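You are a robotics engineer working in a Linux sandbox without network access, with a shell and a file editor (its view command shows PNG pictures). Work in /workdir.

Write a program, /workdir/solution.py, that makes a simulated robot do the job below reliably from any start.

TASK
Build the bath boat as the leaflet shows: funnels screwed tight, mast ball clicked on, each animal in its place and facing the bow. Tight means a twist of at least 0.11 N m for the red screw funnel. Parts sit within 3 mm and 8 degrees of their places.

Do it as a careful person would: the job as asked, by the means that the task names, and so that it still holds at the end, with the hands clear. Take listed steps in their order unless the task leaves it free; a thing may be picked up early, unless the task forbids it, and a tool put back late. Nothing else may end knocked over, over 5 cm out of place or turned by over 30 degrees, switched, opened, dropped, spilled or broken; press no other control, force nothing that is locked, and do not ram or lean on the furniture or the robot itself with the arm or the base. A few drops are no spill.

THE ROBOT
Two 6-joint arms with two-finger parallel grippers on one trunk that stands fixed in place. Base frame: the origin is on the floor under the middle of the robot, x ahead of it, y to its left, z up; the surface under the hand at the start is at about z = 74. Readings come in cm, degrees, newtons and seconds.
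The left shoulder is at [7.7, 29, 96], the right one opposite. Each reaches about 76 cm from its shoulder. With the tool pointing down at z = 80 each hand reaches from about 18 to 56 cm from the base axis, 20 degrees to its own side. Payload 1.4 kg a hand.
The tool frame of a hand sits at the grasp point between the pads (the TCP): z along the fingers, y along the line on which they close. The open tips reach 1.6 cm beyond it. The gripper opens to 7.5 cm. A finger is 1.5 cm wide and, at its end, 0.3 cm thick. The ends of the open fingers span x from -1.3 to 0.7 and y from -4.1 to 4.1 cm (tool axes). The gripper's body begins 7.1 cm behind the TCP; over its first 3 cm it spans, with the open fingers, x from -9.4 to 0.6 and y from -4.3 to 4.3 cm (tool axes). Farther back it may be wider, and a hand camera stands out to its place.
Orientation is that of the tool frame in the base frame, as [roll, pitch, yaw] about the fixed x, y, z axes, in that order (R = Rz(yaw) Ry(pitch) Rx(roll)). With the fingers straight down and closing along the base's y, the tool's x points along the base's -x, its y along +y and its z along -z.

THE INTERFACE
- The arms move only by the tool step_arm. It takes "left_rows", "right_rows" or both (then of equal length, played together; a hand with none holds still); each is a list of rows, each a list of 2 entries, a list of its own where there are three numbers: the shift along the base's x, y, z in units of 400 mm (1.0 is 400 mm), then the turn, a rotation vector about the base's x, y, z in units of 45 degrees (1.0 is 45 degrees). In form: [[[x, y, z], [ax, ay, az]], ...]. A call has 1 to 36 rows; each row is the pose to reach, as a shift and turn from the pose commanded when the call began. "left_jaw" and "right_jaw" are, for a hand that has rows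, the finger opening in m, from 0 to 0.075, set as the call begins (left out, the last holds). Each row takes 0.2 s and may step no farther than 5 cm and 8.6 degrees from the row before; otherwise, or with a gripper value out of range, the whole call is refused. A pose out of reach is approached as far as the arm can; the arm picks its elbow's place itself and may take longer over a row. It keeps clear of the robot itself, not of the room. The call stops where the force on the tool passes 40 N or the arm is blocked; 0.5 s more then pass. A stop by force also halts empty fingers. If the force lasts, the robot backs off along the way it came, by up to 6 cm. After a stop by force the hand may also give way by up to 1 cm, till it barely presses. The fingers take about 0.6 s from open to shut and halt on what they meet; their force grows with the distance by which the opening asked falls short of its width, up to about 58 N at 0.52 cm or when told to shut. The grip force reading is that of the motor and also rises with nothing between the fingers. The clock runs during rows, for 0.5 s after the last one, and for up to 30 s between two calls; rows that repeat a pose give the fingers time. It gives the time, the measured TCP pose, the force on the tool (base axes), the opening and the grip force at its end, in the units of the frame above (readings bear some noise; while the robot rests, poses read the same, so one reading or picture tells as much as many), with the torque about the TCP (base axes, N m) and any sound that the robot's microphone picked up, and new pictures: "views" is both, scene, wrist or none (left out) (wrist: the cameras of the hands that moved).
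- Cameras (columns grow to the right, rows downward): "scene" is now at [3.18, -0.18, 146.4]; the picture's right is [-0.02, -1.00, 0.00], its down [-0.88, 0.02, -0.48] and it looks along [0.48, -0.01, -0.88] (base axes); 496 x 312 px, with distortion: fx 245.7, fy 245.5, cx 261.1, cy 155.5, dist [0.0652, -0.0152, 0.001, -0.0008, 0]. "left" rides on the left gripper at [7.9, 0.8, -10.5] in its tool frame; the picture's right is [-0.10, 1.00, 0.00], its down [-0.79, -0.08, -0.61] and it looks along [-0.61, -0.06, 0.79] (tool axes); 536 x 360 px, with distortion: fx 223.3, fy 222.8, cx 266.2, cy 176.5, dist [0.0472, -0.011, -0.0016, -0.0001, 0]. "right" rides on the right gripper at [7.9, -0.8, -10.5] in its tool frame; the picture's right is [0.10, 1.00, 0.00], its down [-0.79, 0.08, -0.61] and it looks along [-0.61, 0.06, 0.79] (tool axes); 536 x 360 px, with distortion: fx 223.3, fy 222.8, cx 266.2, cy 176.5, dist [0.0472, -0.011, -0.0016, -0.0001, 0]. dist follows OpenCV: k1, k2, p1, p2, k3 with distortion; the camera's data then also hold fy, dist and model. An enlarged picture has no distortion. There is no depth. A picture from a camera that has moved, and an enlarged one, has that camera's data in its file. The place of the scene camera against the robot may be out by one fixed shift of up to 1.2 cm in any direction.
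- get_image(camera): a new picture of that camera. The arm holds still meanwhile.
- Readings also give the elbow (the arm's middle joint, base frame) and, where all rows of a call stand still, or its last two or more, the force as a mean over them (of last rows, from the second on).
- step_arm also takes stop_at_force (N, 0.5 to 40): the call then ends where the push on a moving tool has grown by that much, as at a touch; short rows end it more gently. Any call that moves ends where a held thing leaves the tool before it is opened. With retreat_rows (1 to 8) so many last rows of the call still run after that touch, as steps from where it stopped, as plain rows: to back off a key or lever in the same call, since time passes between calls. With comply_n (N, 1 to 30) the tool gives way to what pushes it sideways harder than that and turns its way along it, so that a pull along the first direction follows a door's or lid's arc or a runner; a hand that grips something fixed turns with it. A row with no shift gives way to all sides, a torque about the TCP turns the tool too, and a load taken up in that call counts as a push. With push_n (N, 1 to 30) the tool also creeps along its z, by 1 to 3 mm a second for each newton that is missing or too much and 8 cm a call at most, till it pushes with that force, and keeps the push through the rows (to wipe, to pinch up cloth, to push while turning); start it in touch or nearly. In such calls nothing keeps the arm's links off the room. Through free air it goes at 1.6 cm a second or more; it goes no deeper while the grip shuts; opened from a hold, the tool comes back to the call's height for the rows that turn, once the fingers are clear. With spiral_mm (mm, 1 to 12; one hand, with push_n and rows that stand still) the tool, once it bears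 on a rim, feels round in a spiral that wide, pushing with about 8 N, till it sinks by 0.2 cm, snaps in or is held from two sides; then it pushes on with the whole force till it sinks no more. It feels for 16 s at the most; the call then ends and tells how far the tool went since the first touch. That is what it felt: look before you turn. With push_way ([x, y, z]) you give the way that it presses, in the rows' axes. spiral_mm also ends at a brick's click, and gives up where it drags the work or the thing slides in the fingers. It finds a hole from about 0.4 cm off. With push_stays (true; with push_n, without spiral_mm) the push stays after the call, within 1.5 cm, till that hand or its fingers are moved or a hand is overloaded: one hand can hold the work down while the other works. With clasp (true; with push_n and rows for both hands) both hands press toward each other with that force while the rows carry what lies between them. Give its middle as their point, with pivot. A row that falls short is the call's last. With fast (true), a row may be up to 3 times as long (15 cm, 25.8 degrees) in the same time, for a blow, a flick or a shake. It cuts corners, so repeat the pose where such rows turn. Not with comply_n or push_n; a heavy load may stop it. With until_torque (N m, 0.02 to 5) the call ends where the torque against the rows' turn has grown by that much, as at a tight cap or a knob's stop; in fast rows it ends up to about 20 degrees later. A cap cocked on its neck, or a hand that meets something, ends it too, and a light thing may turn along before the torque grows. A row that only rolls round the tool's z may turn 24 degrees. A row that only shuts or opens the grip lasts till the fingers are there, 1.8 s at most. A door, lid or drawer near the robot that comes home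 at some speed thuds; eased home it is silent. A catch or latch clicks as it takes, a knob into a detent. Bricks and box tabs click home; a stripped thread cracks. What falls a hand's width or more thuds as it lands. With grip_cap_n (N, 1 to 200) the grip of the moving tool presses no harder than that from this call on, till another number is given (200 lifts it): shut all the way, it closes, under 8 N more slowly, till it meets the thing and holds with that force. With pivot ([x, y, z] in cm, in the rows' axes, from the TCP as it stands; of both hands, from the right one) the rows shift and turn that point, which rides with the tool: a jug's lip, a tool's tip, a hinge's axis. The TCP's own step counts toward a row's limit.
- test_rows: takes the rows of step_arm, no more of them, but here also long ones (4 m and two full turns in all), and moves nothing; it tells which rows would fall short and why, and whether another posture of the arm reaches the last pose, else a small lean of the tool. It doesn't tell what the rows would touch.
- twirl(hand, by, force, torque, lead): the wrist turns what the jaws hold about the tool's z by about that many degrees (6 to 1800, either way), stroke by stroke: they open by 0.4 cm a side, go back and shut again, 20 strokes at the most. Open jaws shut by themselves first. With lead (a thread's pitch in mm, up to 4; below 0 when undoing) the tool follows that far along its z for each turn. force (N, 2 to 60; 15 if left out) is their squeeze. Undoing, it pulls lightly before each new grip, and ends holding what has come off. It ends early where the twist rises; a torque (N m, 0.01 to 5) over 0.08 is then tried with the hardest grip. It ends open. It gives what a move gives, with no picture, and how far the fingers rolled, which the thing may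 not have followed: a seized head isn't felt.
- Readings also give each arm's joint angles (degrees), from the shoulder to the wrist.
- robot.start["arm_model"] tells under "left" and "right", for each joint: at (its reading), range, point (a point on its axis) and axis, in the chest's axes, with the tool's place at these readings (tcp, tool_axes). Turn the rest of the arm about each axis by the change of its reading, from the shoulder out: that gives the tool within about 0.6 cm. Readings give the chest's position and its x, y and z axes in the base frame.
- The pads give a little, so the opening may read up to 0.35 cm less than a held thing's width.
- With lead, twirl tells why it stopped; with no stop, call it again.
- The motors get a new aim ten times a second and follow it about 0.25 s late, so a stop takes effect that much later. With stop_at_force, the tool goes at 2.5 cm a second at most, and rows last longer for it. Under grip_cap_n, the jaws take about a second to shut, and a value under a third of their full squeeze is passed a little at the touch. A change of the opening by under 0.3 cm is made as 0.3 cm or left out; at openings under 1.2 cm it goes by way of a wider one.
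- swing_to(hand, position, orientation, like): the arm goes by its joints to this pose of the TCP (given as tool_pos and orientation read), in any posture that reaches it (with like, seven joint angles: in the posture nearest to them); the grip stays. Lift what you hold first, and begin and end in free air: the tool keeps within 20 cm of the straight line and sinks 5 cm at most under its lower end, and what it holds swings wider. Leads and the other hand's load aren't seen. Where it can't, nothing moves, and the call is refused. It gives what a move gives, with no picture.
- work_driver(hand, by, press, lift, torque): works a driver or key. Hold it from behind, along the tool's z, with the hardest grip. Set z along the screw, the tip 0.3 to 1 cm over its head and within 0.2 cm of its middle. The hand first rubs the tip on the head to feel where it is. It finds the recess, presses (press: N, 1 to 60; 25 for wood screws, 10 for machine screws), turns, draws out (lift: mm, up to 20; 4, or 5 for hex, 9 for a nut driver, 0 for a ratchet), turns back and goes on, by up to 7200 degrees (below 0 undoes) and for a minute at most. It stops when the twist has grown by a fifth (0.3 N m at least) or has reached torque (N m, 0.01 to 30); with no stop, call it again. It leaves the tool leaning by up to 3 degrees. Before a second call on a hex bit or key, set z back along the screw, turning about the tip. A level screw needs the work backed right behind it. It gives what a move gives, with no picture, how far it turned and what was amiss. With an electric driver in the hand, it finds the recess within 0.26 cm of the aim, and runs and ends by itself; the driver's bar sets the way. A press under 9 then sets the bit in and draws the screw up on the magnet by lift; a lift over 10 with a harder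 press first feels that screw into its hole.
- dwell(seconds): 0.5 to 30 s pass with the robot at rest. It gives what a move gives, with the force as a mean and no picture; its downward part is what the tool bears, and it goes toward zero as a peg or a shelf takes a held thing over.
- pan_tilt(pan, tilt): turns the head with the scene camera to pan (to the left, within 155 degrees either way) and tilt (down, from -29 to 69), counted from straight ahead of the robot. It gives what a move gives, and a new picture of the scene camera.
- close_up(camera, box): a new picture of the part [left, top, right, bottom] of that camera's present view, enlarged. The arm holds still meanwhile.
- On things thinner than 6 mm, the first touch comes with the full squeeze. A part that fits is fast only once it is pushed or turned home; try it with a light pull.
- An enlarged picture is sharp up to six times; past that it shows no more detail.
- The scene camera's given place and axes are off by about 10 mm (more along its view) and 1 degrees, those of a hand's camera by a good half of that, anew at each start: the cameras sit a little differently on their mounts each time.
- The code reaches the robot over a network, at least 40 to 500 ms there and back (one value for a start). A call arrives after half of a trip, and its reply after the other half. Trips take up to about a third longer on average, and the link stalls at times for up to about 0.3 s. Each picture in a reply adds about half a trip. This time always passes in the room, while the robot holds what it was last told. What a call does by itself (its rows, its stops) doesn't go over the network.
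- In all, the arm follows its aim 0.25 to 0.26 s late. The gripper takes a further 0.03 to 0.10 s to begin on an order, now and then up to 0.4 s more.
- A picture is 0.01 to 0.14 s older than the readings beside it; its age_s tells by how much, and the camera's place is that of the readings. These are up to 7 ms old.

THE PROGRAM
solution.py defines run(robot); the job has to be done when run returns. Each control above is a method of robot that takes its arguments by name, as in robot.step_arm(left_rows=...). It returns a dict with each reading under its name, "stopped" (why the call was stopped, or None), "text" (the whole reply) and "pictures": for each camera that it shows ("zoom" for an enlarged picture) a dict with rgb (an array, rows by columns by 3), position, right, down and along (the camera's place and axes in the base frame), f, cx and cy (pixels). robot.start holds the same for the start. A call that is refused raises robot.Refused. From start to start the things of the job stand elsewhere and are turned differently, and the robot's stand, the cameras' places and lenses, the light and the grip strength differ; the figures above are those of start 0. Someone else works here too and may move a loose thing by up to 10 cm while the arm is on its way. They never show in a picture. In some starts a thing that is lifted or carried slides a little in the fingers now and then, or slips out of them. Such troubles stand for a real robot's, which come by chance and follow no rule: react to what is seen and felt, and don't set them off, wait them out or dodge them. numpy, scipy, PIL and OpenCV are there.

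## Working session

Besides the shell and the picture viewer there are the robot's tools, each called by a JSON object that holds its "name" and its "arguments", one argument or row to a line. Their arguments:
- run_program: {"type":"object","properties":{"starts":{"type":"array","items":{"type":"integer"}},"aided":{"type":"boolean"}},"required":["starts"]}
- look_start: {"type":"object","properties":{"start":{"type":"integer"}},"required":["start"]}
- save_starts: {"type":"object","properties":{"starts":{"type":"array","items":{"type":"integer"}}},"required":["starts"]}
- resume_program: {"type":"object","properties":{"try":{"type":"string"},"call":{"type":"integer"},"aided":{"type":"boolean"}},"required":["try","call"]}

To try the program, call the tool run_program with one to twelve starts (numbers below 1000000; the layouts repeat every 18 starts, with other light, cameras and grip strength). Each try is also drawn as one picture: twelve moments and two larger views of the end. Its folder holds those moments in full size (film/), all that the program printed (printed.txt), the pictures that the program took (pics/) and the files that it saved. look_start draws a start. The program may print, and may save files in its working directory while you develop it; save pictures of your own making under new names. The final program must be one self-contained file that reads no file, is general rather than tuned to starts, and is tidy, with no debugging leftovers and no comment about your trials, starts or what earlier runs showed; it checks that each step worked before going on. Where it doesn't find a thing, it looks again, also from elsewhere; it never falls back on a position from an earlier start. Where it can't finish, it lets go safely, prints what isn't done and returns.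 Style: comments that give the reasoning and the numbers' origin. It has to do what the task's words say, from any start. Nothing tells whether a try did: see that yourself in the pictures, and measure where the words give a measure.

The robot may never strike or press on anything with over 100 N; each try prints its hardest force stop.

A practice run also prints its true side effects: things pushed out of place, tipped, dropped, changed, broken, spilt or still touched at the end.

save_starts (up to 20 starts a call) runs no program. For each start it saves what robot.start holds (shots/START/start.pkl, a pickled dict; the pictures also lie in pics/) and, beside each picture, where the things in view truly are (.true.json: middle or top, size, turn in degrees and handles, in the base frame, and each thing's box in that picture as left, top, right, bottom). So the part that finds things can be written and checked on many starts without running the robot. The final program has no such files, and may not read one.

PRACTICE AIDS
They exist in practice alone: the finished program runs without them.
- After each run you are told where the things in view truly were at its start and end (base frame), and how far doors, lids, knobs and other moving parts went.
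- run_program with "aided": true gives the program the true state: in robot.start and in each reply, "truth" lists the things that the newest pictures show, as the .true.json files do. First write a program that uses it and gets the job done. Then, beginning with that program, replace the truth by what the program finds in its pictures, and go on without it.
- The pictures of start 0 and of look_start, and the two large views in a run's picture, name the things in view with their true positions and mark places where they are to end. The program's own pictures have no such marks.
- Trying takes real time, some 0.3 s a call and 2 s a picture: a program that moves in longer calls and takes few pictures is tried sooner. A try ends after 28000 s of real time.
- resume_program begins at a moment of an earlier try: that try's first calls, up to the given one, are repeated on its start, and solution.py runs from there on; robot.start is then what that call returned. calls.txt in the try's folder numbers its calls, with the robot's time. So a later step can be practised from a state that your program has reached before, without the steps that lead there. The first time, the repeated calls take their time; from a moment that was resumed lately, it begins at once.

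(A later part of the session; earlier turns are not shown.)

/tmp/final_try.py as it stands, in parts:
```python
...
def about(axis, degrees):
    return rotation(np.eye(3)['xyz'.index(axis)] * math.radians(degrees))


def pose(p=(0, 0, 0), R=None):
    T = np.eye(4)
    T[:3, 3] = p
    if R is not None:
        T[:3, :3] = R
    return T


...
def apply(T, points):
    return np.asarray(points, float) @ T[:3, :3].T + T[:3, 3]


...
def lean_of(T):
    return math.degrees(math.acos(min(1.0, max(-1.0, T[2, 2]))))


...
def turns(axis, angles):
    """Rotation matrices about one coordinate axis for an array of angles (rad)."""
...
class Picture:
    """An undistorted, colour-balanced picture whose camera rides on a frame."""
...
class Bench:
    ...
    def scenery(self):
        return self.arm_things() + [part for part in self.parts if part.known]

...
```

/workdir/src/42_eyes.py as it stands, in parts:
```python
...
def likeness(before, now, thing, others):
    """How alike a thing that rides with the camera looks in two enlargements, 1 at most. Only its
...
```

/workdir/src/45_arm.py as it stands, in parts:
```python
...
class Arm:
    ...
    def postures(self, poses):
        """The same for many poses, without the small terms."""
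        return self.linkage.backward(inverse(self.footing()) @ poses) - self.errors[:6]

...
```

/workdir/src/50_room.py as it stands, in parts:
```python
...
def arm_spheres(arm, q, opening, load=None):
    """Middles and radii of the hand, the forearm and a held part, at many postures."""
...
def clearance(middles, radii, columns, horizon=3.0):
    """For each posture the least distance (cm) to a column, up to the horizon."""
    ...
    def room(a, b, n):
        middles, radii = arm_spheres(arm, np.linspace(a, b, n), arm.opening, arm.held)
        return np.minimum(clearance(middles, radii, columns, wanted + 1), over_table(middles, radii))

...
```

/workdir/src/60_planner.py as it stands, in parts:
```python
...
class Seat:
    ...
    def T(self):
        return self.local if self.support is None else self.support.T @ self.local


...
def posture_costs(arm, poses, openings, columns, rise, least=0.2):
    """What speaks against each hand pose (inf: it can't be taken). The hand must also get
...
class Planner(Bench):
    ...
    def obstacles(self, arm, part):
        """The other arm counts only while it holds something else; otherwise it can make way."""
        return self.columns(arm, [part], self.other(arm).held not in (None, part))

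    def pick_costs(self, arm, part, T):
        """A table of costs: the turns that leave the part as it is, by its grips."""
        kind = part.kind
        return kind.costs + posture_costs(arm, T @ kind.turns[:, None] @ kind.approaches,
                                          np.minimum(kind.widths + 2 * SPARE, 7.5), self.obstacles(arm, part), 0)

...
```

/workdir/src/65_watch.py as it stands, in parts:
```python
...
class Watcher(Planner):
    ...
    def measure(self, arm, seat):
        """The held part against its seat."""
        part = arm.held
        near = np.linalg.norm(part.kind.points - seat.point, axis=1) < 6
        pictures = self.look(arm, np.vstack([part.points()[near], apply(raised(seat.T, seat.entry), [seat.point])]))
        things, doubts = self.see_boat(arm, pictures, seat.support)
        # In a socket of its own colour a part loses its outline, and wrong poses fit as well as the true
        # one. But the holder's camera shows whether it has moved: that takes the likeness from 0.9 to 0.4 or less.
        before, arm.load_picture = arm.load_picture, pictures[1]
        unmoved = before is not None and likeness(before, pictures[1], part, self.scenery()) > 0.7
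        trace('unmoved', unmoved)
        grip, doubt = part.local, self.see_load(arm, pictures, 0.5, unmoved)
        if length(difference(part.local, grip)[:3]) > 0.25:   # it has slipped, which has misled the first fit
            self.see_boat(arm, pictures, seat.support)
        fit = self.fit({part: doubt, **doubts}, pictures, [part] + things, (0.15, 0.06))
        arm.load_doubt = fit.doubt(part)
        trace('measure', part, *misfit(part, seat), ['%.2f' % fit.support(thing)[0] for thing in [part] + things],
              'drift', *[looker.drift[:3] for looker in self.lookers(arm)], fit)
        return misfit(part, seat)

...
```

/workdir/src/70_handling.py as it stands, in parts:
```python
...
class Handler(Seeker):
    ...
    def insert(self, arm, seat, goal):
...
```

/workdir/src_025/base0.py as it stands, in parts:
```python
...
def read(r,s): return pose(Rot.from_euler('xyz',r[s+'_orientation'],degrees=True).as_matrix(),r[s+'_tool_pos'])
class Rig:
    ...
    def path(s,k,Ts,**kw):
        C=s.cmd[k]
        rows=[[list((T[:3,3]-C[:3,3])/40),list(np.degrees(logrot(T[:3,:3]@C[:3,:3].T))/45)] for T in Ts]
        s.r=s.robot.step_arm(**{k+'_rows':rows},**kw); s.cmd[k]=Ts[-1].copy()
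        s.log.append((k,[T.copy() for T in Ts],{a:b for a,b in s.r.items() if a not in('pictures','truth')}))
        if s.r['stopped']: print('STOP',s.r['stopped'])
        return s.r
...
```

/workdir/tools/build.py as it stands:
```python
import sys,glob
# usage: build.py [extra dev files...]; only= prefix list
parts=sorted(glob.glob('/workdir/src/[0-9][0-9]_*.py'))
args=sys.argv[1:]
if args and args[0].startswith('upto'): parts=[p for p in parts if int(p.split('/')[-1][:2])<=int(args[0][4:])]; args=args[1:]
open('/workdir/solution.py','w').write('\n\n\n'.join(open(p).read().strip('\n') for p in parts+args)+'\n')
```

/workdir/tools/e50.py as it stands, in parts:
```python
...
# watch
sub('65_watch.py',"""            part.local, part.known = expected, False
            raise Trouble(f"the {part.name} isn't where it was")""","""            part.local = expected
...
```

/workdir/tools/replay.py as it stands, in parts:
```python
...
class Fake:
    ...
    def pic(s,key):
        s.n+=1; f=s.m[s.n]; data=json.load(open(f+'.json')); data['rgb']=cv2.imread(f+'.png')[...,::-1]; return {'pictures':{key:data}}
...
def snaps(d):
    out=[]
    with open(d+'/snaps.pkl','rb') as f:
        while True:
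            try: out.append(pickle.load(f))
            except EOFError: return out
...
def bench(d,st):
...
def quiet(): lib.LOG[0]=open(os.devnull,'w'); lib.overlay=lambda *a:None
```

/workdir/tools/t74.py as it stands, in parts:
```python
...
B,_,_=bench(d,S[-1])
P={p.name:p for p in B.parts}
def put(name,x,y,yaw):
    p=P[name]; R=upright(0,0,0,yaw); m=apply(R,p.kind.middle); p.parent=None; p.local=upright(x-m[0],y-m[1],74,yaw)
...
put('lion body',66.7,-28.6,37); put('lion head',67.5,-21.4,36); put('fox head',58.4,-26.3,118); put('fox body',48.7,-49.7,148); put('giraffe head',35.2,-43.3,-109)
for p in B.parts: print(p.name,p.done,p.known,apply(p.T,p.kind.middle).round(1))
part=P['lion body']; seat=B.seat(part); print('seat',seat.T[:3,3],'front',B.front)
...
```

```bash
cd /workdir/tools && sed -n 1,16p ../src/35_parts.py; sed -n 1,132p ../src/50_room.py; python - <<'E'
s=open('t74.py').read()
s=s[:s.index("for p in B.parts: print")]+'''
put('hull',37.7,4.6,-90)
p=P['lion body']
for rest in p.kind.rests: print('rest',round(lean_of(rest)),apply(rest,p.kind.middle).round(2))
for yaw in (0,10,-10,180):
  for roll in (0,45):
    R=about('z',yaw)@about('y',90)@about('z',roll); p.local=pose((36.7,1.6,81.3),R)@pose(-p.kind.middle)
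    for arm in B.arms:
        pc=B.pick_costs(arm,p,p.T); k=np.unravel_index(pc.argmin(),pc.shape)
        hands=p.T@p.kind.turns[:,None]@p.kind.approaches
        free=posture_costs(arm,hands,p.kind.widths+1.4,B.obstacles(arm,p)[:1]+np.float32(100),0)
        good=np.isfinite(free); q=arm.postures(hands)[good]; m,r=arm_spheres(arm,q,4.2); room=clearance(m,r,B.obstacles(arm,p),1.5)
        print(yaw,roll,arm.sign,np.isfinite(pc).sum(),round(pc.min(),1),'without obstacles',good.sum(),'best room',room.max().round(2) if good.any() else None)
'''
open('t80.py','w').write(s)
E
timeout 200 python t80.py
```

```text
# --------------------------------------------------------------------------
# What the planner knows of each kind of part
# --------------------------------------------------------------------------

# The hand's tilts against a part's own axis; the outermost are for parts that have fallen over.
TILTS = (-120, -90, -75, -60, -48, -30, -22, -12, 0, 10, 20, 30, 38, 45, 50, 54, 58, 62, 75, 90, 120)
ROUND = 15   # a round part is tried in steps of this many degrees
ALL_YAWS = range(0, 360, ROUND)
FULL_SQUEEZE = 200   # as grip_cap_n, this lifts the cap


def crosswise(within):
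    """The yaws at which the fingers close across the part's x, give or take that many degrees."""
    return [yaw for yaw in ALL_YAWS if abs(wrapped(yaw, 180)) <= within]


# --------------------------------------------------------------------------
# Keeping clear. The arm is a set of spheres. Everything else is a set of columns that rise
# from the table, so a pose that is clear can also be left straight upward.
# A column is a row of x, y, cos and sin of its yaw, top, half length, half width, corner radius.
# --------------------------------------------------------------------------

# The robot's own crossbar, its neck and the feet of its arms.
ROBOT_COLUMNS = np.array([(4, 0, 1, 0, 88, 14, 44, 1), (0, 0, 1, 0, 160, 7, 7, 7), (6, 30, 1, 0, 105, 7.2, 7.2, 7.2),
                          (6, -30, 1, 0, 105, 7.2, 7.2, 7.2)], np.float32)
# The robot stops its arms up to 6 cm before these spheres would meet, so they get that much more.
BERTH = 4.0


def hand_spheres():
    """Rows of x, y, z, radius and finger (1, -1, or 0 for the rest), with the fingers shut.
    The body's and the camera's spheres are half a centimetre oversize."""
    rows = []
    for z, count in ((1.42, 2), (0.9, 3), (0.3, 3), (-0.5, 3), (-1.4, 4), (-2.5, 4), (-3.9, 4), (-5.6, 4)):
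        back, front, inner, outer = [np.interp(z, FINGER[:, 0], column) for column in FINGER.T[1:]]
        thick = max((outer - inner) / 2, 0.16)
        for x, r in zip(np.linspace(front - thick, back + 0.2, count), np.linspace(thick, 0.2, count)):
            rows += [(x, side * (inner + r), z, r, side) for side in (1, -1)]
    rows += [(x, y, -8.7, 2.0, 0) for x in (-7.9, -5.5, -3.2, -0.9) for y in (-3.2, -1.1, 1.1, 3.2)]
    rows += [(-4.4, 0, z, r, 0) for z, r in ((-13, 3.9), (-18, 4.5), (-24, 5))]
    rows += [(x, 0, z, 1.5, 0) for x, z in ((1, -12.7), (3.3, -12.2), (5.6, -11.7))]
    rows += [(8.3, y, -12, 1.8, 0) for y in (0.9, -0.9)] + [(7.6, 0, -10.6, 1, 0)]
    return np.array(rows, np.float32)


HAND = hand_spheres()


def part_columns(part):
    T = part.T
    if lean_of(T) > 15:
        points = part.points()
        middle = (points.min(0) + points.max(0)) / 2
        r = np.linalg.norm(points[:, :2] - middle[:2], axis=1).max()
        return np.array([(middle[0], middle[1], 1, 0, points[:, 2].max(), r, r, r)], np.float32)
    blocks = part.kind.blocks
    tops = apply(T, blocks[:, [0, 1, 3]])
    return np.column_stack([tops[:, :2], np.tile(unit(T[:2, 0]), (len(blocks), 1)), tops[:, 2],
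                            blocks[:, 4:]]).astype(np.float32)


def hand_middles(T, opening):
    """The middles of the hand's spheres at many poses: poses x spheres x 3."""
    local = HAND[:, :3] + np.zeros((len(T), 1, 3))
    local[..., 1] += np.reshape(opening, (-1, 1)) * HAND[:, 4] / 2
    return local @ T[:, :3, :3].transpose(0, 2, 1) + T[:, None, :3, 3]


def arm_spheres(arm, q, opening, load=None):
    """Middles and radii of the hand, the forearm and a held part, at many postures."""
    true = q + arm.errors[:6]
    T, joints = arm.footing() @ arm.linkage.forward(true), apply(arm.footing(), arm.linkage.joints(true))
    forearm = joints[:, 2:3] + np.array([0.25, 0.5, 0.75])[:, None] * (joints[:, 1:2] - joints[:, 2:3])
    middles, radii = [hand_middles(T, opening), forearm], [HAND[:, 3], [5, 5, 5]]
    if load is not None:
        middles.append(apply(load.local, load.kind.points) @ T[:, :3, :3].transpose(0, 2, 1) + T[:, None, :3, 3])
        radii.append(np.full(len(load.kind.points), 0.1))
    return np.concatenate(middles, 1).astype(np.float32), np.concatenate(radii).astype(np.float32)


def arm_columns(arm, postures, berth=BERTH):
    """The other arm as an obstacle, in all of these postures."""
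    middles, radii = arm_spheres(arm, np.array(postures), arm.opening)
    radii[0] = 3   # stands for the fingers
    large = radii > 1.4
    middles, r = middles[:, large].reshape(-1, 3), np.tile(radii[large] + berth, len(postures))
    return np.column_stack([middles[:, :2], r * 0 + 1, r * 0, middles[:, 2] + r, r, r, r]).astype(np.float32)


def clearance(middles, radii, columns, horizon=3.0):
    """For each posture the least distance (cm) to a column, up to the horizon."""
    least = np.full(len(middles), horizon, np.float32)
    low, high = (middles - radii[:, None]).min(0), (middles + radii[:, None]).max(0)
    for x, y, c, s, top, long, wide, corner in columns:
        extent = math.hypot(long, wide) + horizon
        near = np.flatnonzero((low[:, 0] < x + extent) & (high[:, 0] > x - extent) & (low[:, 1] < y + extent)
                              & (high[:, 1] > y - extent) & (low[:, 2] < top + horizon))
        if len(near):
            dx, dy, dz = (middles[:, near] - np.float32([x, y, top])).transpose(2, 0, 1)
            u, v = np.abs(c * dx + s * dy) - (long - corner), np.abs(c * dy - s * dx) - (wide - corner)
            side = np.hypot(np.maximum(u, 0), np.maximum(v, 0)) + np.minimum(np.maximum(u, v), 0) - corner
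            d = np.hypot(np.maximum(side, 0), np.maximum(dz, 0)) + np.minimum(np.maximum(side, dz), 0)
            least = np.minimum(least, (d - radii[near]).min(1))
    return least


def over_table(middles, radii):
    return (middles[..., 2] - radii).min(1) - TABLE


def lifted(arm, q, rise):
    """The posture that much higher; at the edge of the reach it draws in as it rises."""
    linkage = arm.linkage
    poses = np.tile(raised(linkage.forward(q), rise), (100, 1, 1))
    poses[:, :3, 3] -= np.outer(np.arange(100) * 0.15, turns(2, q[0])[:, 0])
    options = linkage.backward(poses)
    bent = options[:, 2] > min(q[2] - 1e-3, math.radians(18))
    return np.clip(options[bent.argmax() if bent.any() else -1],
                   np.minimum(linkage.LOW, q), np.maximum(linkage.HIGH, q))


def route(arm, goal, columns, wanted=2.5):
    """A way to the goal: up, across by the joints, and down. The lowest way that keeps the
    wanted distance (cm) is taken. Gives the distance that it keeps, and its corners."""

    def room(a, b, n):
        middles, radii = arm_spheres(arm, np.linspace(a, b, n), arm.opening, arm.held)
        return np.minimum(clearance(middles, radii, columns, wanted + 1), over_table(middles, radii))

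    def climbs(q):
        """Postures above an end; on the way up nothing may come nearer than it is there."""
        found, least = [(0, q)], min(room(q, q, 1)[0], wanted / 2) - 0.35
        for rise in (2, 4, 7, 10, 13, 16, 20, 24):
            top = lifted(arm, q, rise)
            if room(found[-1][1], top, 4).min() < least:
                break
            found.append((rise, top))
        return found

    ups, downs = climbs(arm.target), climbs(goal)
    best = (-np.inf, None)
    for i, k in sorted(np.ndindex(len(ups), len(downs)), key=lambda pair: ups[pair[0]][0] + downs[pair[1]][0]):
        spare = room(ups[i][1], downs[k][1], 36).min()
        if spare > best[0] + 0.1:
            best = spare, [top for _, top in ups[1:i + 1] + downs[k::-1]]
        if spare >= wanted:
            break
    return best
[('check_table', 994)]
rest 90 [-0.   0.   1.4]
rest 90 [-0.  -0.   1.4]
rest 180 [-0.    0.    2.35]
0 0 1 0 inf without obstacles 52 best room -0.57
0 0 -1 0 inf without obstacles 36 best room -0.57
0 45 1 0 inf without obstacles 52 best room -0.57
0 45 -1 0 inf without obstacles 36 best room -0.57
10 0 1 0 inf without obstacles 86 best room -0.21
10 0 -1 0 inf without obstacles 33 best room -0.38
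10 45 1 0 inf without obstacles 86 best room -0.21
10 45 -1 0 inf without obstacles 33 best room -0.38
-10 0 1 0 inf without obstacles 38 best room -0.85
-10 0 -1 0 inf without obstacles 54 best room -0.98
-10 45 1 0 inf without obstacles 38 best room -0.85
-10 45 -1 0 inf without obstacles 54 best room -0.98
180 0 1 0 inf without obstacles 83 best room -0.16
180 0 -1 0 inf without obstacles 64 best room -0.16
180 45 1 0 inf without obstacles 83 best room -0.16
180 45 -1 0 inf without obstacles 64 best room -0.16
```

```bash
cd /workdir/tools && cat > t81.py <<'E'
from replay import *
quiet()
d='/workdir/runs/043_start239'
S={st['n']:st for st in snaps(d) if st['what']=='measure'}
for n in (1249,1269):
    for guard in (0,1):
        B,args,kw=bench(d,S[n]); arm=args[0]
        B.robot.n=n-4; arm.load_picture=Picture(B.robot.pic('zoom')['pictures']['zoom'],arm.eye.frame,arm.eye.balance) if guard else None
        B.robot.n=n; print(n,guard,[np.round(x,2) for x in B.measure(*args)])
B,args,kw=bench(d,S[1249]); arm=args[0]
F=Fake('/workdir/runs/044_start248',None,0); prev=None
for c in (1099,1104,1109,1114,1119,1124,1129,1134):
    F.n=c; pic=Picture(F.pic('zoom')['pictures']['zoom'],arm.eye.frame,arm.eye.balance)
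    if prev: print(c,round(likeness(prev,pic,arm.held,B.scenery()),2))
    prev=pic
E
timeout 200 python t81.py
```

```text
1249 0 [array([0.25, 0.31, 0.33]), np.float64(4.56), np.float64(2.48)]
1249 1 [array([-0.01,  0.02,  0.43]), np.float64(0.07), np.float64(0.27)]
1269 0 [array([-0.21,  0.69,  1.14]), np.float64(14.08), np.float64(0.0)]
1269 1 [array([-0.05,  0.01,  1.01]), np.float64(1.09), np.float64(0.2)]
1104 0.89
1109 0.89
1114 0.82
1119 0.85
1124 0.86
1129 0.65
1134 0.65
```

```bash
cd /workdir && python - <<'E'
import sys; sys.path.insert(0,'/workdir/tools'); from ed import *
sub('65_watch.py','self.scenery()) > 0.7\n        trace','self.scenery()) > 0.6\n        trace')
E
for d in runs/04[013]_start*; do awk -v d=${d:5} '$3=="====="{s=$4} $3=="TROUBLE"{$2="";$3=""; print d, "step", s, $0}' $d/log.txt | cut -c1-120; done | grep -v "something has been moved" | grep -v 043_start243
```

```text
040_start102 step 19 1283   the right arm stopped short (stopped in row 7 (right hand): the held thing left the tool; th
040_start102 step 19 1322   the fox head isn't where it was put
040_start102 step 19 1359   the fox head isn't where it was put
040_start102 step 19 1401   the fox head isn't where it was put
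040_start102 step 19 1425   the fingers don't get round the fox head
040_start102 step 19 1432   the fox head is out of reach
040_start102 step 19 1461   the fox head isn't where it was put
040_start102 step 19 1504   the fox head isn't where it was put
040_start102 step 19 1514   the fox head is out of reach
040_start103 step 7 426   the funnel isn't where it was
040_start103 step 9 817   the boat has been moved
040_start104 step 15 1094   the fingers don't get round the lion body
040_start104 step 18 1393   the lion head doesn't go down
040_start104 step 20 1552   the pennant doesn't point aft
040_start105 step 11 887   the left arm stopped short (stopped in row 6 (left hand): the held thing left the tool; the c
040_start93 step 9 832   the fingers don't get round the mast
040_start93 step 15 1230   the lion body doesn't go down
040_start93 step 20 1539   the pennant doesn't point aft
040_start94 step 2 181   the wheel isn't where it was
040_start94 step 11 864   the fingers missed the buoy
040_start95 step 9 820   the boat has been moved
040_start99 step 2 173   the wheel isn't where it was
040_start99 step 3 234   the right arm stopped short (stopped in row 7 (right hand): the held thing left the tool; the c
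040_start99 step 20 1448   the pennant doesn't point aft
041_start0 step 0 361   the fingers don't get round the giraffe body
041_start0 step 0 371   the fingers don't get round the giraffe body
041_start0 step 0 381   the fingers don't get round the giraffe body
041_start0 step 0 392   the fingers don't get round the giraffe body
041_start10 step 0 181   the fingers don't get round the giraffe head
041_start10 step 0 196   the fingers don't get round the giraffe head
041_start10 step 0 217   the right arm stopped short (stopped in row 17 (left hand): the held thing left the tool; the c
041_start10 step 0 218   the right arm stopped short (stopped in row 1 (left hand): the held thing left the tool; the co
041_start10 step 0 227   the giraffe head isn't in the fingers
041_start11 step 0 171   the lion head is out of reach
041_start11 step 0 173   the lion head is out of reach
041_start11 step 0 173   the lion head is out of reach
041_start11 step 0 173   the lion head is out of reach
041_start11 step 0 173   the lion head is out of reach
041_start11 step 0 173   the lion head is out of reach
041_start11 step 0 173   the lion head is out of reach
041_start11 step 0 173   the lion head is out of reach
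041_start11 step 0 173   the lion head is out of reach
041_start11 step 0 212   the giraffe head is out of reach
041_start11 step 0 213   the giraffe head is out of reach
041_start11 step 0 225   the giraffe head is out of reach
041_start11 step 0 237   the giraffe head is out of reach
041_start11 step 0 238   the giraffe head is out of reach
041_start11 step 0 248   the giraffe head is out of reach
041_start11 step 0 249   the giraffe head is out of reach
041_start11 step 0 261   the giraffe head is out of reach
041_start11 step 0 275   the giraffe head is out of reach
041_start2 step 0 162   the lion head is out of reach
041_start2 step 0 168   the lion head is out of reach
041_start2 step 0 169   the lion head is out of reach
041_start2 step 0 169   the lion head is out of reach
041_start2 step 0 169   the lion head is out of reach
041_start2 step 0 169   the lion head is out of reach
041_start2 step 0 169   the lion head is out of reach
041_start2 step 0 169   the lion head is out of reach
041_start2 step 0 169   the lion head is out of reach
041_start3 step 0 242   the lion head is out of reach
041_start3 step 0 244   the lion head is out of reach
041_start3 step 0 244   the lion head is out of reach
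041_start3 step 0 244   the lion head is out of reach
041_start3 step 0 244   the lion head is out of reach
041_start3 step 0 244   the lion head is out of reach
041_start3 step 0 244   the lion head is out of reach
041_start3 step 0 244   the lion head is out of reach
041_start3 step 0 244   the lion head is out of reach
041_start4 step 0 203   not seen
041_start4 step 0 248   not seen
041_start4 step 0 292   not seen
041_start4 step 0 335   not seen
041_start4 step 0 365   the giraffe head isn't in the fingers
041_start4 step 0 409   the fingers don't get round the giraffe head
041_start4 step 0 438   the giraffe head isn't where it was put
041_start5 step 0 141   the lion head is out of reach
041_start5 step 0 142   the lion head is out of reach
041_start5 step 0 142   the lion head is out of reach
041_start5 step 0 142   the lion head is out of reach
041_start5 step 0 142   the lion head is out of reach
041_start5 step 0 142   the lion head is out of reach
041_start5 step 0 142   the lion head is out of reach
041_start5 step 0 142   the lion head is out of reach
041_start5 step 0 142   the lion head is out of reach
041_start5 step 0 235   the giraffe head isn't where it was put
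041_start5 step 0 312   the ballast is out of reach
041_start5 step 0 312   the ballast is out of reach
041_start5 step 0 312   the ballast is out of reach
041_start5 step 0 312   the ballast is out of reach
041_start5 step 0 312   the ballast is out of reach
041_start5 step 0 312   the ballast is out of reach
041_start5 step 0 312   the ballast is out of reach
041_start5 step 0 312   the ballast is out of reach
041_start5 step 0 312   the ballast is out of reach
041_start6 step 0 370   the giraffe body is out of reach
041_start6 step 0 379   the giraffe body is out of reach
041_start8 step 0 167   the lion head is out of reach
041_start8 step 0 170   the lion head is out of reach
041_start8 step 0 170   the lion head is out of reach
041_start8 step 0 170   the lion head is out of reach
041_start8 step 0 170   the lion head is out of reach
041_start8 step 0 170   the lion head is out of reach
041_start8 step 0 170   the lion head is out of reach
041_start8 step 0 170   the lion head is out of reach
041_start8 step 0 170   the lion head is out of reach
041_start9 step 0 340   the fingers don't get round the mast
041_start9 step 0 350   the fingers don't get round the mast
043_start234 step 15 1028   the lion body isn't where it was
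043_start235 step 2 190   the left arm stopped short (stopped in row 13 (left hand): the held thing left the tool; the c
043_start235 step 20 1374   the pennant doesn't point aft
043_start236 step 20 1303   the pennant doesn't point aft
043_start237 step 9 840   the fingers missed the mast
043_start237 step 9 897   the boat has been moved
043_start238 step 15 1037   the lion body is out of reach
043_start238 step 15 1043   the lion body is out of reach
043_start238 step 15 1066   the lion body has shifted too far in the fingers
043_start239 step 8 902   a funnel doesn't get tight
043_start239 step 15 1308   the lion body doesn't find its place
043_start240 step 11 925   the buoy isn't where it was
043_start241 step 3 313   the ballast doesn't find its place
043_start242 step 2 182   the wheel isn't where it was
043_start244 step 8 932   a funnel doesn't get tight
043_start245 step 15 1090   the lion body isn't where it was put
043_start245 step 19 1256   the fox head isn't where it was
```

```bash
cd /workdir && ls src && wc -l src/*.py && ls runs | tail -15 && cat tools/go.sh && cat tools/final.py
```

```text
10_geom.py
20_mesh.py
25_shapes.py
30_linkage.py
35_parts.py
40_vision.py
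42_eyes.py
45_arm.py
50_room.py
55_bench.py
60_planner.py
65_watch.py
67_search.py
70_handling.py
80_job.py
90_run.py
base0.py
dev.py
dev_models.py
kin0.py
x_body.py
x_cal.py
x_cam.py
x_far.py
x_job.py
x_meet.py
x_pos.py
x_setup.py
x_str.py
x_tiles.py
x_top.py
   125 src/10_geom.py
   113 src/20_mesh.py
   184 src/25_shapes.py
    89 src/30_linkage.py
   176 src/35_parts.py
   368 src/40_vision.py
   264 src/42_eyes.py
   224 src/45_arm.py
   132 src/50_room.py
   228 src/55_bench.py
   256 src/60_planner.py
   282 src/65_watch.py
   174 src/67_search.py
   390 src/70_handling.py
   249 src/80_job.py
     8 src/90_run.py
    38 src/base0.py
   116 src/dev.py
   118 src/dev_models.py
    21 src/kin0.py
    20 src/x_body.py
    64 src/x_cal.py
    21 src/x_cam.py
    68 src/x_far.py
    35 src/x_job.py
    22 src/x_meet.py
    39 src/x_pos.py
     2 src/x_setup.py
    16 src/x_str.py
    15 src/x_tiles.py
    40 src/x_top.py
  3897 total
043_start243
043_start244
043_start245
044_start246
044_start247
044_start248
044_start249
044_start250
044_start251
044_start252
044_start253
044_start254
044_start255
044_start256
044_start257
#!/bin/bash
# go.sh 'json' : write dev.json and build the dev program
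cd /workdir; echo "$1" > dev.json; python tools/build.py ${2:-src/x_job.py} src/dev.py; python -m pyflakes solution.py 2>/dev/null | grep -v "imported but unused\|redefinition" | head; python -c "import ast;ast.parse(open('solution.py').read())"
# final.py : build /workdir/solution.py without the development hooks
import ast,glob,sys
src='\n\n\n'.join(open(p).read().strip('\n') for p in sorted(glob.glob('/workdir/src/[0-9][0-9]_*.py')))+'\n'
lines=src.split('\n'); drop=set()
for node in ast.walk(ast.parse(src)):
    if isinstance(node,ast.Expr) and isinstance(node.value,ast.Call) and getattr(node.value.func,'id','')=='trace':
        drop|=set(range(node.lineno-1,node.end_lineno))
out='\n'.join(l for k,l in enumerate(lines) if k not in drop)
ast.parse(out); assert 'trace' not in out
open(sys.argv[1] if len(sys.argv)>1 else '/workdir/solution.py','w').write(out)
print(len(out),'bytes',out.count('\n'),'lines; long:',sum(len(l)>120 for l in out.split('\n')))
```

```bash
cd /workdir && cat src/80_job.py src/90_run.py
```

```text
# --------------------------------------------------------------------------
# The job
# --------------------------------------------------------------------------

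# The leaflet's steps.
ORDER = ['hull', 'wheel', 'ballast', 'deck', 'cabin', 'roof', 'funnel', 'funnel', 'mast', 'buoy', 'buoy',
         'pennant', 'ball', 'giraffe body', 'lion body', 'fox body', 'giraffe head', 'lion head', 'fox head']
PATIENCE = 8   # troubles in one step


class Builder(Handler):
    def to_do(self):
        names = ORDER.copy()
        for part in self.parts:
            if part.done and not part.slack:
                names.remove(part.name)
        return names

    def build(self):
        """Takes the steps in their order, and repeats each till it has worked."""
        self.set_up()
        troubles, shaken, finished = collections.Counter(), not all(part.known for part in self.parts), False
        while not finished:
            left = len(self.to_do())
            try:
                if shaken:
                    self.recover()
                shaken = False
                trace('=====', len(ORDER) + 1 - len(self.to_do()), (self.to_do() + ['end'])[0])
                if self.hull.done and troubles[left] < 4:
                    self.bring_boat_back()
                if self.to_do():
                    self.take_step(self.to_do()[0])
                else:
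                    finished = self.check_work()
            except SETBACKS as trouble:
                trace('TROUBLE', trouble)
                troubles[left] += 1
                if troubles[left] > PATIENCE:
                    raise Failure(trouble)
                print(f'Looking and trying again, since {trouble}.')
                shaken = True

    def take_step(self, name):
        if name == 'hull':
            self.bring_hull()
        else:
            for arm in self.arms:
                if arm.held is not None and arm.held.name != name:
                    self.put_down(arm, self.seat(self.deck) if arm.held is self.deck else None)
            self.install(name)
        for arm in self.arms:
            arm.shunned.clear()

    def bring_hull(self):
        """The deck lies where the boat is best built. The right hand holds it aside, in a grip
        with which it can be put down elsewhere, while the left one brings the hull there."""
        hull, deck, right = self.hull, self.deck, self.arms[1]
        sites = self.building_sites()
        if not len(sites):
            raise Trouble('there is no room to build the boat')
        self.site = sites[0]
        if right.held is None:
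            first, start = {right: self.pick_costs(right, deck, deck.T).min(0)}, hull.local
            hull.local = self.site
            later = self.later_costs(deck, self.stopover(deck, self.seat(deck), first)[1] or self.seat(deck), [right])
            hull.local = start
            self.pick(deck, later)
        edge = min(apply(T, hull.kind.points)[:, 1].min() for T in (hull.T, self.site))
        aside = lifted(right, right.target, TABLE + 17 - right.hand.T[2, 3])
        while apply(right.modelled(aside) @ deck.local, deck.kind.points)[:, 1].max() > edge - 6:
            aside[0] -= 0.03
        self.go(right, aside)
        self.move(hull, Seat(None, self.site))
        hull.done = True

    def bring_boat_back(self):
        """If someone has pushed it to the table's edge, or to where it is hard to reach."""
        now = awkwardness(self.hull.T)
        if now > awkwardness(self.site) + 0.7:
            self.shift_boat(lambda: awkwardness(self.hull.T) < now - 0.5)

    def bring_seat_in_reach(self, part):
        """Between cabin and mast a hand fits only one way, and the arms can give it that pose at
        both sockets only while the boat stands within a span of some 4 cm."""

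        def cost():
            return min(costs.min() for costs in self.later_costs(part, self.seat(part), self.arms).values())

        if cost() > 15:
            self.shift_boat(lambda: cost() < 7)

    def shift_boat(self, suits):
        plan = self.tow_plan(suits)
        if plan:
            self.tow(*plan)
            self.recover()

    def install(self, name):
        for part in self.parts:
            if part.slack:
                return self.screw_further(part)
        if len(self.free_arms()) == 2:
            self.check_table()
        parts = [part for part in self.parts if part.name == name and not part.done and part.known]
        if not parts:
            raise Trouble(f"the {name} isn't to be seen")
        part = min(parts, key=lambda part: (part.parent is None, part.T[0, 3]))
        seat = self.seat(part)
        if self.holder(part) is None and seated(part, seat) and name != 'funnel':   # it has dropped into place
            part.attach(seat.support)
            part.support, part.home = seat.support, seat.local
        else:
            if part.parent is None and name.endswith('body'):
                self.bring_seat_in_reach(part)
            self.move(part, seat)
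        part.done = True

    def move(self, part, seat):
        """From wherever the part stands to the seat, by way of a stopover if no one grip suits both."""
        for _ in range(5):
            arm = self.holder(part)
            if arm is None:
                self.get_at(part)
                later = self.later_costs(part, seat, self.free_arms())
                cost = self.best_grip(part, later)[0]
                detour, stop = self.stopover(part, seat) if cost > 8 else (np.inf, None)
                arm = self.pick(part, self.later_costs(part, stop, later) if detour + 5 < cost else later)
            cost = self.place_costs(arm, part, seat).min() + 6 * arm.fumbles ** 2
            detour, stop = self.stopover(part, seat) if cost > 9 else (np.inf, None)
            if cost == detour == np.inf:
                if part is not self.deck:   # where that was taken, the hull stands now
                    self.put_back(arm)
                raise Trouble(f"the {part.name} can't be put anywhere as it is held")
            if cost < detour + 5:
                return self.place(arm, seat)
            trace('stopover', part, stop.T, cost, detour)
            self.place(arm, stop)
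        raise Trouble(f'no grip brings the {part.name} to its place')

    def get_at(self, part):
        """Sees to it that there is a grip on the part."""
        arms = self.free_arms()
        if self.make_room(part, lambda: self.best_grip(part, dict.fromkeys(arms, 0))[0]):
            return
        if part.name == 'buoy' and self.make_room(part, lambda: min(self.hook_costs(arm, part).min() for arm in arms)):
            return self.draw_near(part)
        part.doubt()
        raise Trouble(f'the {part.name} is out of reach')

    def make_room(self, part, cost):
        """Puts neighbours of the part elsewhere till the cost is finite. Gives whether it is."""

        def cost_without(others):
            for other in others:
                other.known = False
            result = cost()
            for other in others:
                other.known = True
            return result

        near = [other for other in self.parts if other.known and other.parent is None and not other.done
                and other is not part and length((other.T - part.T)[:3, 3]) < 16]
        while cost() == np.inf:
            if cost_without(near) == np.inf:
                return False
            other = min(near, key=lambda other: (cost_without([other]), length((other.T - part.T)[:3, 3])))
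            near.remove(other)
            stop = self.stopover(other, None)[1]
            trace('make room', other, stop and stop.T)
            if stop is not None:
                self.put_down(self.pick(other, self.later_costs(other, stop, self.free_arms())))
        return True

    def put_down(self, arm, seat=None):
        """Wherever there is room, so that it can be taken again for the seat."""
        self.make_way(arm)
        self.check_load(arm)
        stop = self.stopover(arm.held, seat)[1]
        if stop is not None:
            self.place(arm, stop)

    def check_work(self):
        """The pennant and the heads are loose, and a hand may have brushed them since they were
        put on. Gives whether all are as they should be; if so, the hands are clear."""
        for part in [part for part in self.parts if part.name == 'pennant' or part.name.endswith('head')]:
            seat = self.seat(part)
            arm = self.look_from_above(apply(part.T, (0, 0, part.kind.height)), self.arms)
            if arm is None:
                continue
            self.post_observer(arm, part, apply(part.T, part.kind.middle), [arm.q])
            guesses = [part.local] + [seat.local @ upright(0, 0, 0, yaw) for yaw in (15, -15, 35, -35, 60, -60)]
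            support = self.locate(arm, part, spread(0.2, 4), guesses)
            trace('check', part, *misfit(part, seat), support)
            if part.name == 'pennant':
                if support > 0.4 and abs(misfit(part, seat)[2]) > 4.5:
                    self.trim(part)
                    raise Trouble("the pennant doesn't point aft")
            elif support < 0.4 or not seated(part, seat):
                part.done = False
                if support < 0.4:
                    part.doubt()
                raise Trouble(f"the {part.name} isn't in its place")
        for arm in self.arms:
            self.park(arm)
        return True

    def put_back(self, arm):
        """Whatever the fingers still hold goes back to where it was taken, to be looked for anew."""
        part = arm.held
        if arm.opening > 0.6 * arm.load_width:
            self.go(arm, lifted(arm, arm.taken_at, 3))
            arm.slide(arm.modelled(arm.taken_at))
        part.attach(None)
        part.known, arm.held, arm.bias = False, None, arm.free_bias
        arm.set_jaws(arm.load_width + 2 * SPARE)
        arm.slide(arm.modelled(lifted(arm, arm.target, 3)))

    def recover(self):
        """Back off, see what the hands still hold, and look for whatever is lost."""
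        for arm in self.arms:
            part = arm.held
            if part is not None and part.done:
                self.let_go(arm, Seat(part.support, part.home))
            elif arm.cornered:
                arm.back_off()
            if arm.held is not None and (arm.opening < 0.6 * arm.load_width or not part.known):
                self.put_back(arm)
        lost = self.boat_moved or not all(part.known for part in self.parts)
        for arm in sorted(self.arms, key=lambda arm: (arm.held is not None, -arm.hand.T[2, 3])):
            if self.room(arm, self.columns(arm, other_arm=False)) < 1.5:
                arm.slide(arm.modelled(lifted(arm, arm.target, 3)))
            if lost or arm.held is None:
                self.park(arm)
        if lost:
            self.search()

    def give_up(self):
        """Puts down what the hands hold, and takes them out of the way."""
        for arm in self.arms:
            with contextlib.suppress(*SETBACKS):
                if arm.held is not None and arm.held.done:
                    self.let_go(arm, Seat(arm.held.support, arm.held.home))
                elif arm.held is not None and arm.held.known:
                    self.put_down(arm)
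            with contextlib.suppress(*SETBACKS):
                if arm.held is not None:
                    self.put_back(arm)
                self.park(arm)
def run(robot):
    builder = Builder(robot)
    try:
        builder.build()
        print('The boat is built.')
    except Failure as reason:
        builder.give_up()
        print(f"Stopped: {reason}. Not done: {', '.join(builder.to_do()) or 'the last check'}.")
```

```bash
cd /workdir && sed -n 1,200p src/70_handling.py
```

```text
# --------------------------------------------------------------------------
# Picking and placing
# --------------------------------------------------------------------------

PITCH = 0.2          # of the funnels' thread (cm), from how far they sink with each turn
THREAD = 1.2         # and its length
TIGHT = 0.2          # N m: nearly twice what is asked, since the twist is read only roughly
ROLL_FRICTION = 0.08  # what the wrist's torque reads while it turns freely


def hand_over(part, seat, height, aside=(0, 0), yaw=0):
    """The hand's pose with the part that it holds that far over its seat."""
    if seat.support is None:
        return raised(seat.T, height) @ inverse(part.local)
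    return seat.T @ upright(*aside, height, yaw) @ inverse(part.local)


class Handler(Seeker):
    def over(self, part, hand):
        """By how much the hand must rise for its fingertips to be level with the part's top."""
        return max(apply(part.T, part.kind.shape.vertices)[:, 2].max() - apply(hand, (0, 0, 1.6))[2], 0) + 0.3

    def opening_for(self, arm, part, hand, width):
        """At the end of its reach, or on to a part that leans, the hand doesn't come down along the
        part's axis. As far as there is room, the fingers open wider by that, or one would land on top."""
        q, axis = arm.posture(hand), part.T[:3, 2]
        way = (arm.linkage.forward(lifted(arm, q, self.over(part, hand) + 0.5)) - arm.linkage.forward(q))[:3, 3]
        aslant = abs((way - axis * (way @ axis)) @ hand[:3, 1])
        openings = np.minimum(width + 2 * np.linspace(SPARE, SPARE + min(aslant, 1.5), 6), 7.5)
        costs = posture_costs(arm, np.tile(hand, (6, 1, 1)), openings, self.obstacles(arm, part), 0)
        return max(openings[costs < costs[0] + 1.5], default=openings[0])

    def grasp(self, part, later):
        """Shuts on the part with the arm and the grip that suit what comes later.
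        Gives the arm, and the hand's pose in the part's axes."""
        kind = part.kind
        for attempt in range(4):
            cost, arm, turn, k = self.best_grip(part, later)
            if cost == np.inf:
                raise Trouble(f'the {part.name} is out of reach')
            planned = part.T @ kind.turns[turn] @ kind.approaches[k]
            self.make_way(arm)
            self.go(arm, lifted(arm, arm.posture(planned), min(self.over(part, planned), 7) + 2.5))
            arm.set_jaws(self.opening_for(arm, part, planned, kind.widths[k]))
            arm.stroke(arm.modelled(arm.target))
            self.refind(arm, part)
            goal = part.T @ kind.turns[turn] @ kind.approaches[k]
            change = difference(goal, planned)
            if (length(change[:3]) < 1.5 and length(change[3:]) < 0.25 * (1 + attempt)
                    and self.pick_costs(arm, part, part.T)[turn, k] < np.inf):
                break
            if self.best_grip(part, {arm: later[arm]})[0] < cost + 2:
                later = {arm: later[arm]}
        else:
            raise Trouble(f"the {part.name} doesn't keep still")
        self.come_down(arm, part, goal)
        miss = inverse(goal) @ arm.hand.T
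        arm.set_jaws(0, 6, grip_cap_n=kind.squeeze)
        trace('grip', part, arm, cost, 'tilt', 180 - lean_of(goal), 'miss', miss[:3, 3], 'width', kind.widths[k], arm.opening,
              np.degrees(arm.q).round())
        if arm.opening < 0.6 * kind.widths[k] - 0.1:
            arm.set_jaws(kind.widths[k] + 2 * SPARE)
            arm.shunned.append(arm.q)
            raise Trouble(f'the fingers missed the {part.name}')
        # The pads centre the part between them and square it up; the rest of the miss stays.
        stays = pose(miss[:3, 3] * (1, 0, 1), rotation(rotation_vector(miss[:3, :3]) * (0, 1, 0)))
        return arm, kind.grips[k] @ stays

    def come_down(self, arm, part, goal):
        """With the elbow nearly straight a stroke may miss by millimetres; the next one allows for
        that, and more timidly once it has overshot. Fingers that stay too high would shut on the
        part's shoulder and squirt it away."""
        q, aim, gain, miss = arm.posture(goal), goal, 0.6, np.zeros(3)
        arm.stroke(arm.modelled(lifted(arm, q, self.over(part, goal) + 0.5)))
        arm.slide(arm.modelled(lifted(arm, q, 0.6)))
        for slack in (0, 0, 0, 0.05, 0.1, 0.15, 0.2):
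            arm.stroke(aim, free=False)
            last, miss = miss, (goal - arm.hand.T)[:3, 3]
            trace('come down', part, miss)
            blocked = length(miss) > 0.75 and length(miss - last) < 0.15
            if blocked or (length(miss) < 0.3 + slack and miss[2] > -0.2 - slack):
                break
            gain *= 0.55 if miss @ last < 0 else 1
            aim = shifted(aim, np.clip(gain * miss, -0.3, 0.3))
        arm.settle()
        if length(miss) > (0.75 if part.kind.radius > 10 else 0.5):
            arm.shunned.append(q)
            raise Trouble(f"the fingers don't get round the {part.name}")

    def leave(self, arm, part):
        arm.slide(arm.modelled(lifted(arm, arm.target, min(self.over(part, arm.hand.T), 7) + 1.5)))

    def hold(self, arm, part, grip):
        part.parent, part.local, arm.held = arm.hand, inverse(grip), part
        arm.free_bias, arm.load_width, arm.taken_at, arm.fumbles = arm.bias.copy(), arm.opening, arm.q, 0
        arm.load_doubt, arm.load_support = grip_doubt(part, (0.15, 0.06, 0.15), (1.5, 2, 3)), 0.0

    def pick(self, part, later):
        arm, grip = self.grasp(part, later)
        self.hold(arm, part, grip)
        arm.slide(arm.modelled(lifted(arm, arm.target, 3)))
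        self.check_load(arm)
        return arm

    def let_go(self, arm, seat):
        """Opens just enough, and leaves straight upward."""
        part, arm.bias = arm.held, arm.free_bias
        arm.settle()
        arm.set_jaws(arm.opening + 0.2 + 2 * RELEASE)
        part.attach(seat.support)
        part.local = raised(part.local, -max(misfit(part, seat)[0][2], 0) if seat.fall else 0)
        arm.held = None
        self.leave(arm, part)

    def tow_plan(self, suits):
        """A site that suits the boat and to which it can slide freely, one of the parts that the
        posts run through as a handle, and what that handle's grips cost on the way."""
        hull, start = self.hull, self.hull.local
        handles = [part for part in self.parts if part.done and part.name in ('hull', 'deck', 'cabin', 'roof')]
        for site in self.building_sites()[:150:3]:
            way = np.array([between(start, site, share) for share in np.linspace(0, 1, 30)])
            room, hull.local = self.standing_room(hull, way)[0], site
            good, hull.local = room.min() > min(room[0], 1) - 0.2 and suits(), start
            if good:
                later = {handle: dict.fromkeys(self.free_arms(), 0) for handle in handles}
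                for hull.local, handle, arm in itertools.product(way[14::15], handles, self.free_arms()):
                    later[handle][arm] += self.pick_costs(arm, handle, handle.T)
                hull.local = start
                costs = {handle: self.best_grip(handle, later[handle])[0] for handle in handles}
                handle = min(costs, key=costs.get)
                if costs[handle] < np.inf:
                    return site, handle, later[handle]

    def tow(self, site, handle, later):
        hull = self.hull
        arm, _ = self.grasp(handle, later)
        start, hold = hull.local, inverse(hull.local) @ arm.hand.T
        self.site, self.boat_moved = site, True
        try:
            arm.follow([arm.posture(between(start, site, share) @ hold) for share in np.linspace(0, 1, 36)[1:]])
        finally:
            hull.local = levelled(arm.hand.T @ inverse(hold))
            arm.settle()
            arm.set_jaws(arm.opening + 2 * SPARE)
        trace('tow', handle, arm, start, site, hull.local)
        self.leave(arm, handle)

    def trim(self, pennant):
        """Under the ball the pennant can't be lifted any more. The fingers turn it
        by closing on its flag where that ought to be, 20 degrees at a time."""
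        seat, opening = self.seat(pennant), 4.0

        def pinches():
            turn = misfit(pennant, seat)[2]
            return seat.T @ upright(0, 0, 0, turn - np.clip(turn, -20, 20)) @ np.array(
                [row[0] for row in grips((-2.9, 0, 2.3), 0, (0, 180), (0.6,))])

        costs = [posture_costs(arm, pinches(), opening, self.obstacles(arm, pennant), 0) for arm in self.arms]
        number, k = np.unravel_index(np.argmin(costs), np.shape(costs))
        arm = self.arms[number]
        if np.min(costs) == np.inf:
            raise Trouble("the pennant's flag is out of reach")
        self.make_way(arm)
        self.go(arm, lifted(arm, arm.posture(pinches()[k]), 4))
        arm.set_jaws(opening)
        arm.stroke(arm.modelled(arm.target))
        self.refind(arm, pennant)
        self.come_down(arm, pennant, pinches()[k])
        arm.set_jaws(0.25, 6)
        pennant.local = pennant.local @ upright(0, 0, 0, -np.clip(misfit(pennant, seat)[2], -20, 20))
        arm.set_jaws(opening)
        self.leave(arm, pennant)

    def draw_near(self, buoy):
        """A buoy that lies beyond a grip's reach is drawn closer with the shut fingertips, which
        bear on its near side with 3 N."""

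        def choice(arms):
            costs = np.array([self.hook_costs(arm, buoy) for arm in arms])
            if costs.min() == np.inf:
                raise Trouble('the buoy is out of reach')
            number, *k = np.unravel_index(costs.argmin(), costs.shape)
            return arms[number], tuple(k)

        arm, k = choice(self.free_arms())
        self.make_way(arm)
        self.go(arm, lifted(arm, arm.posture(hooks(buoy, 0)[k]), 3.5))
        arm.set_jaws(5)
        arm.stroke(arm.modelled(arm.target))
        self.refind(arm, buoy)
        _, k = choice([arm])
        way = [hooks(buoy, drawn)[k] for drawn in np.linspace(0, DRAW, 21)]
        arm.set_jaws(0, 6, grip_cap_n=10)
        self.come_down(arm, buoy, way[0])
        arm.bear([1, 2, 3])
        arm.follow([arm.posture(T) for T in way[1:]], force=3)
        buoy.local = shifted(buoy.local, (way[-1] - way[0])[:3, 3])
        trace('drawn', buoy, arm, k, buoy.T)
        self.leave(arm, buoy)
```

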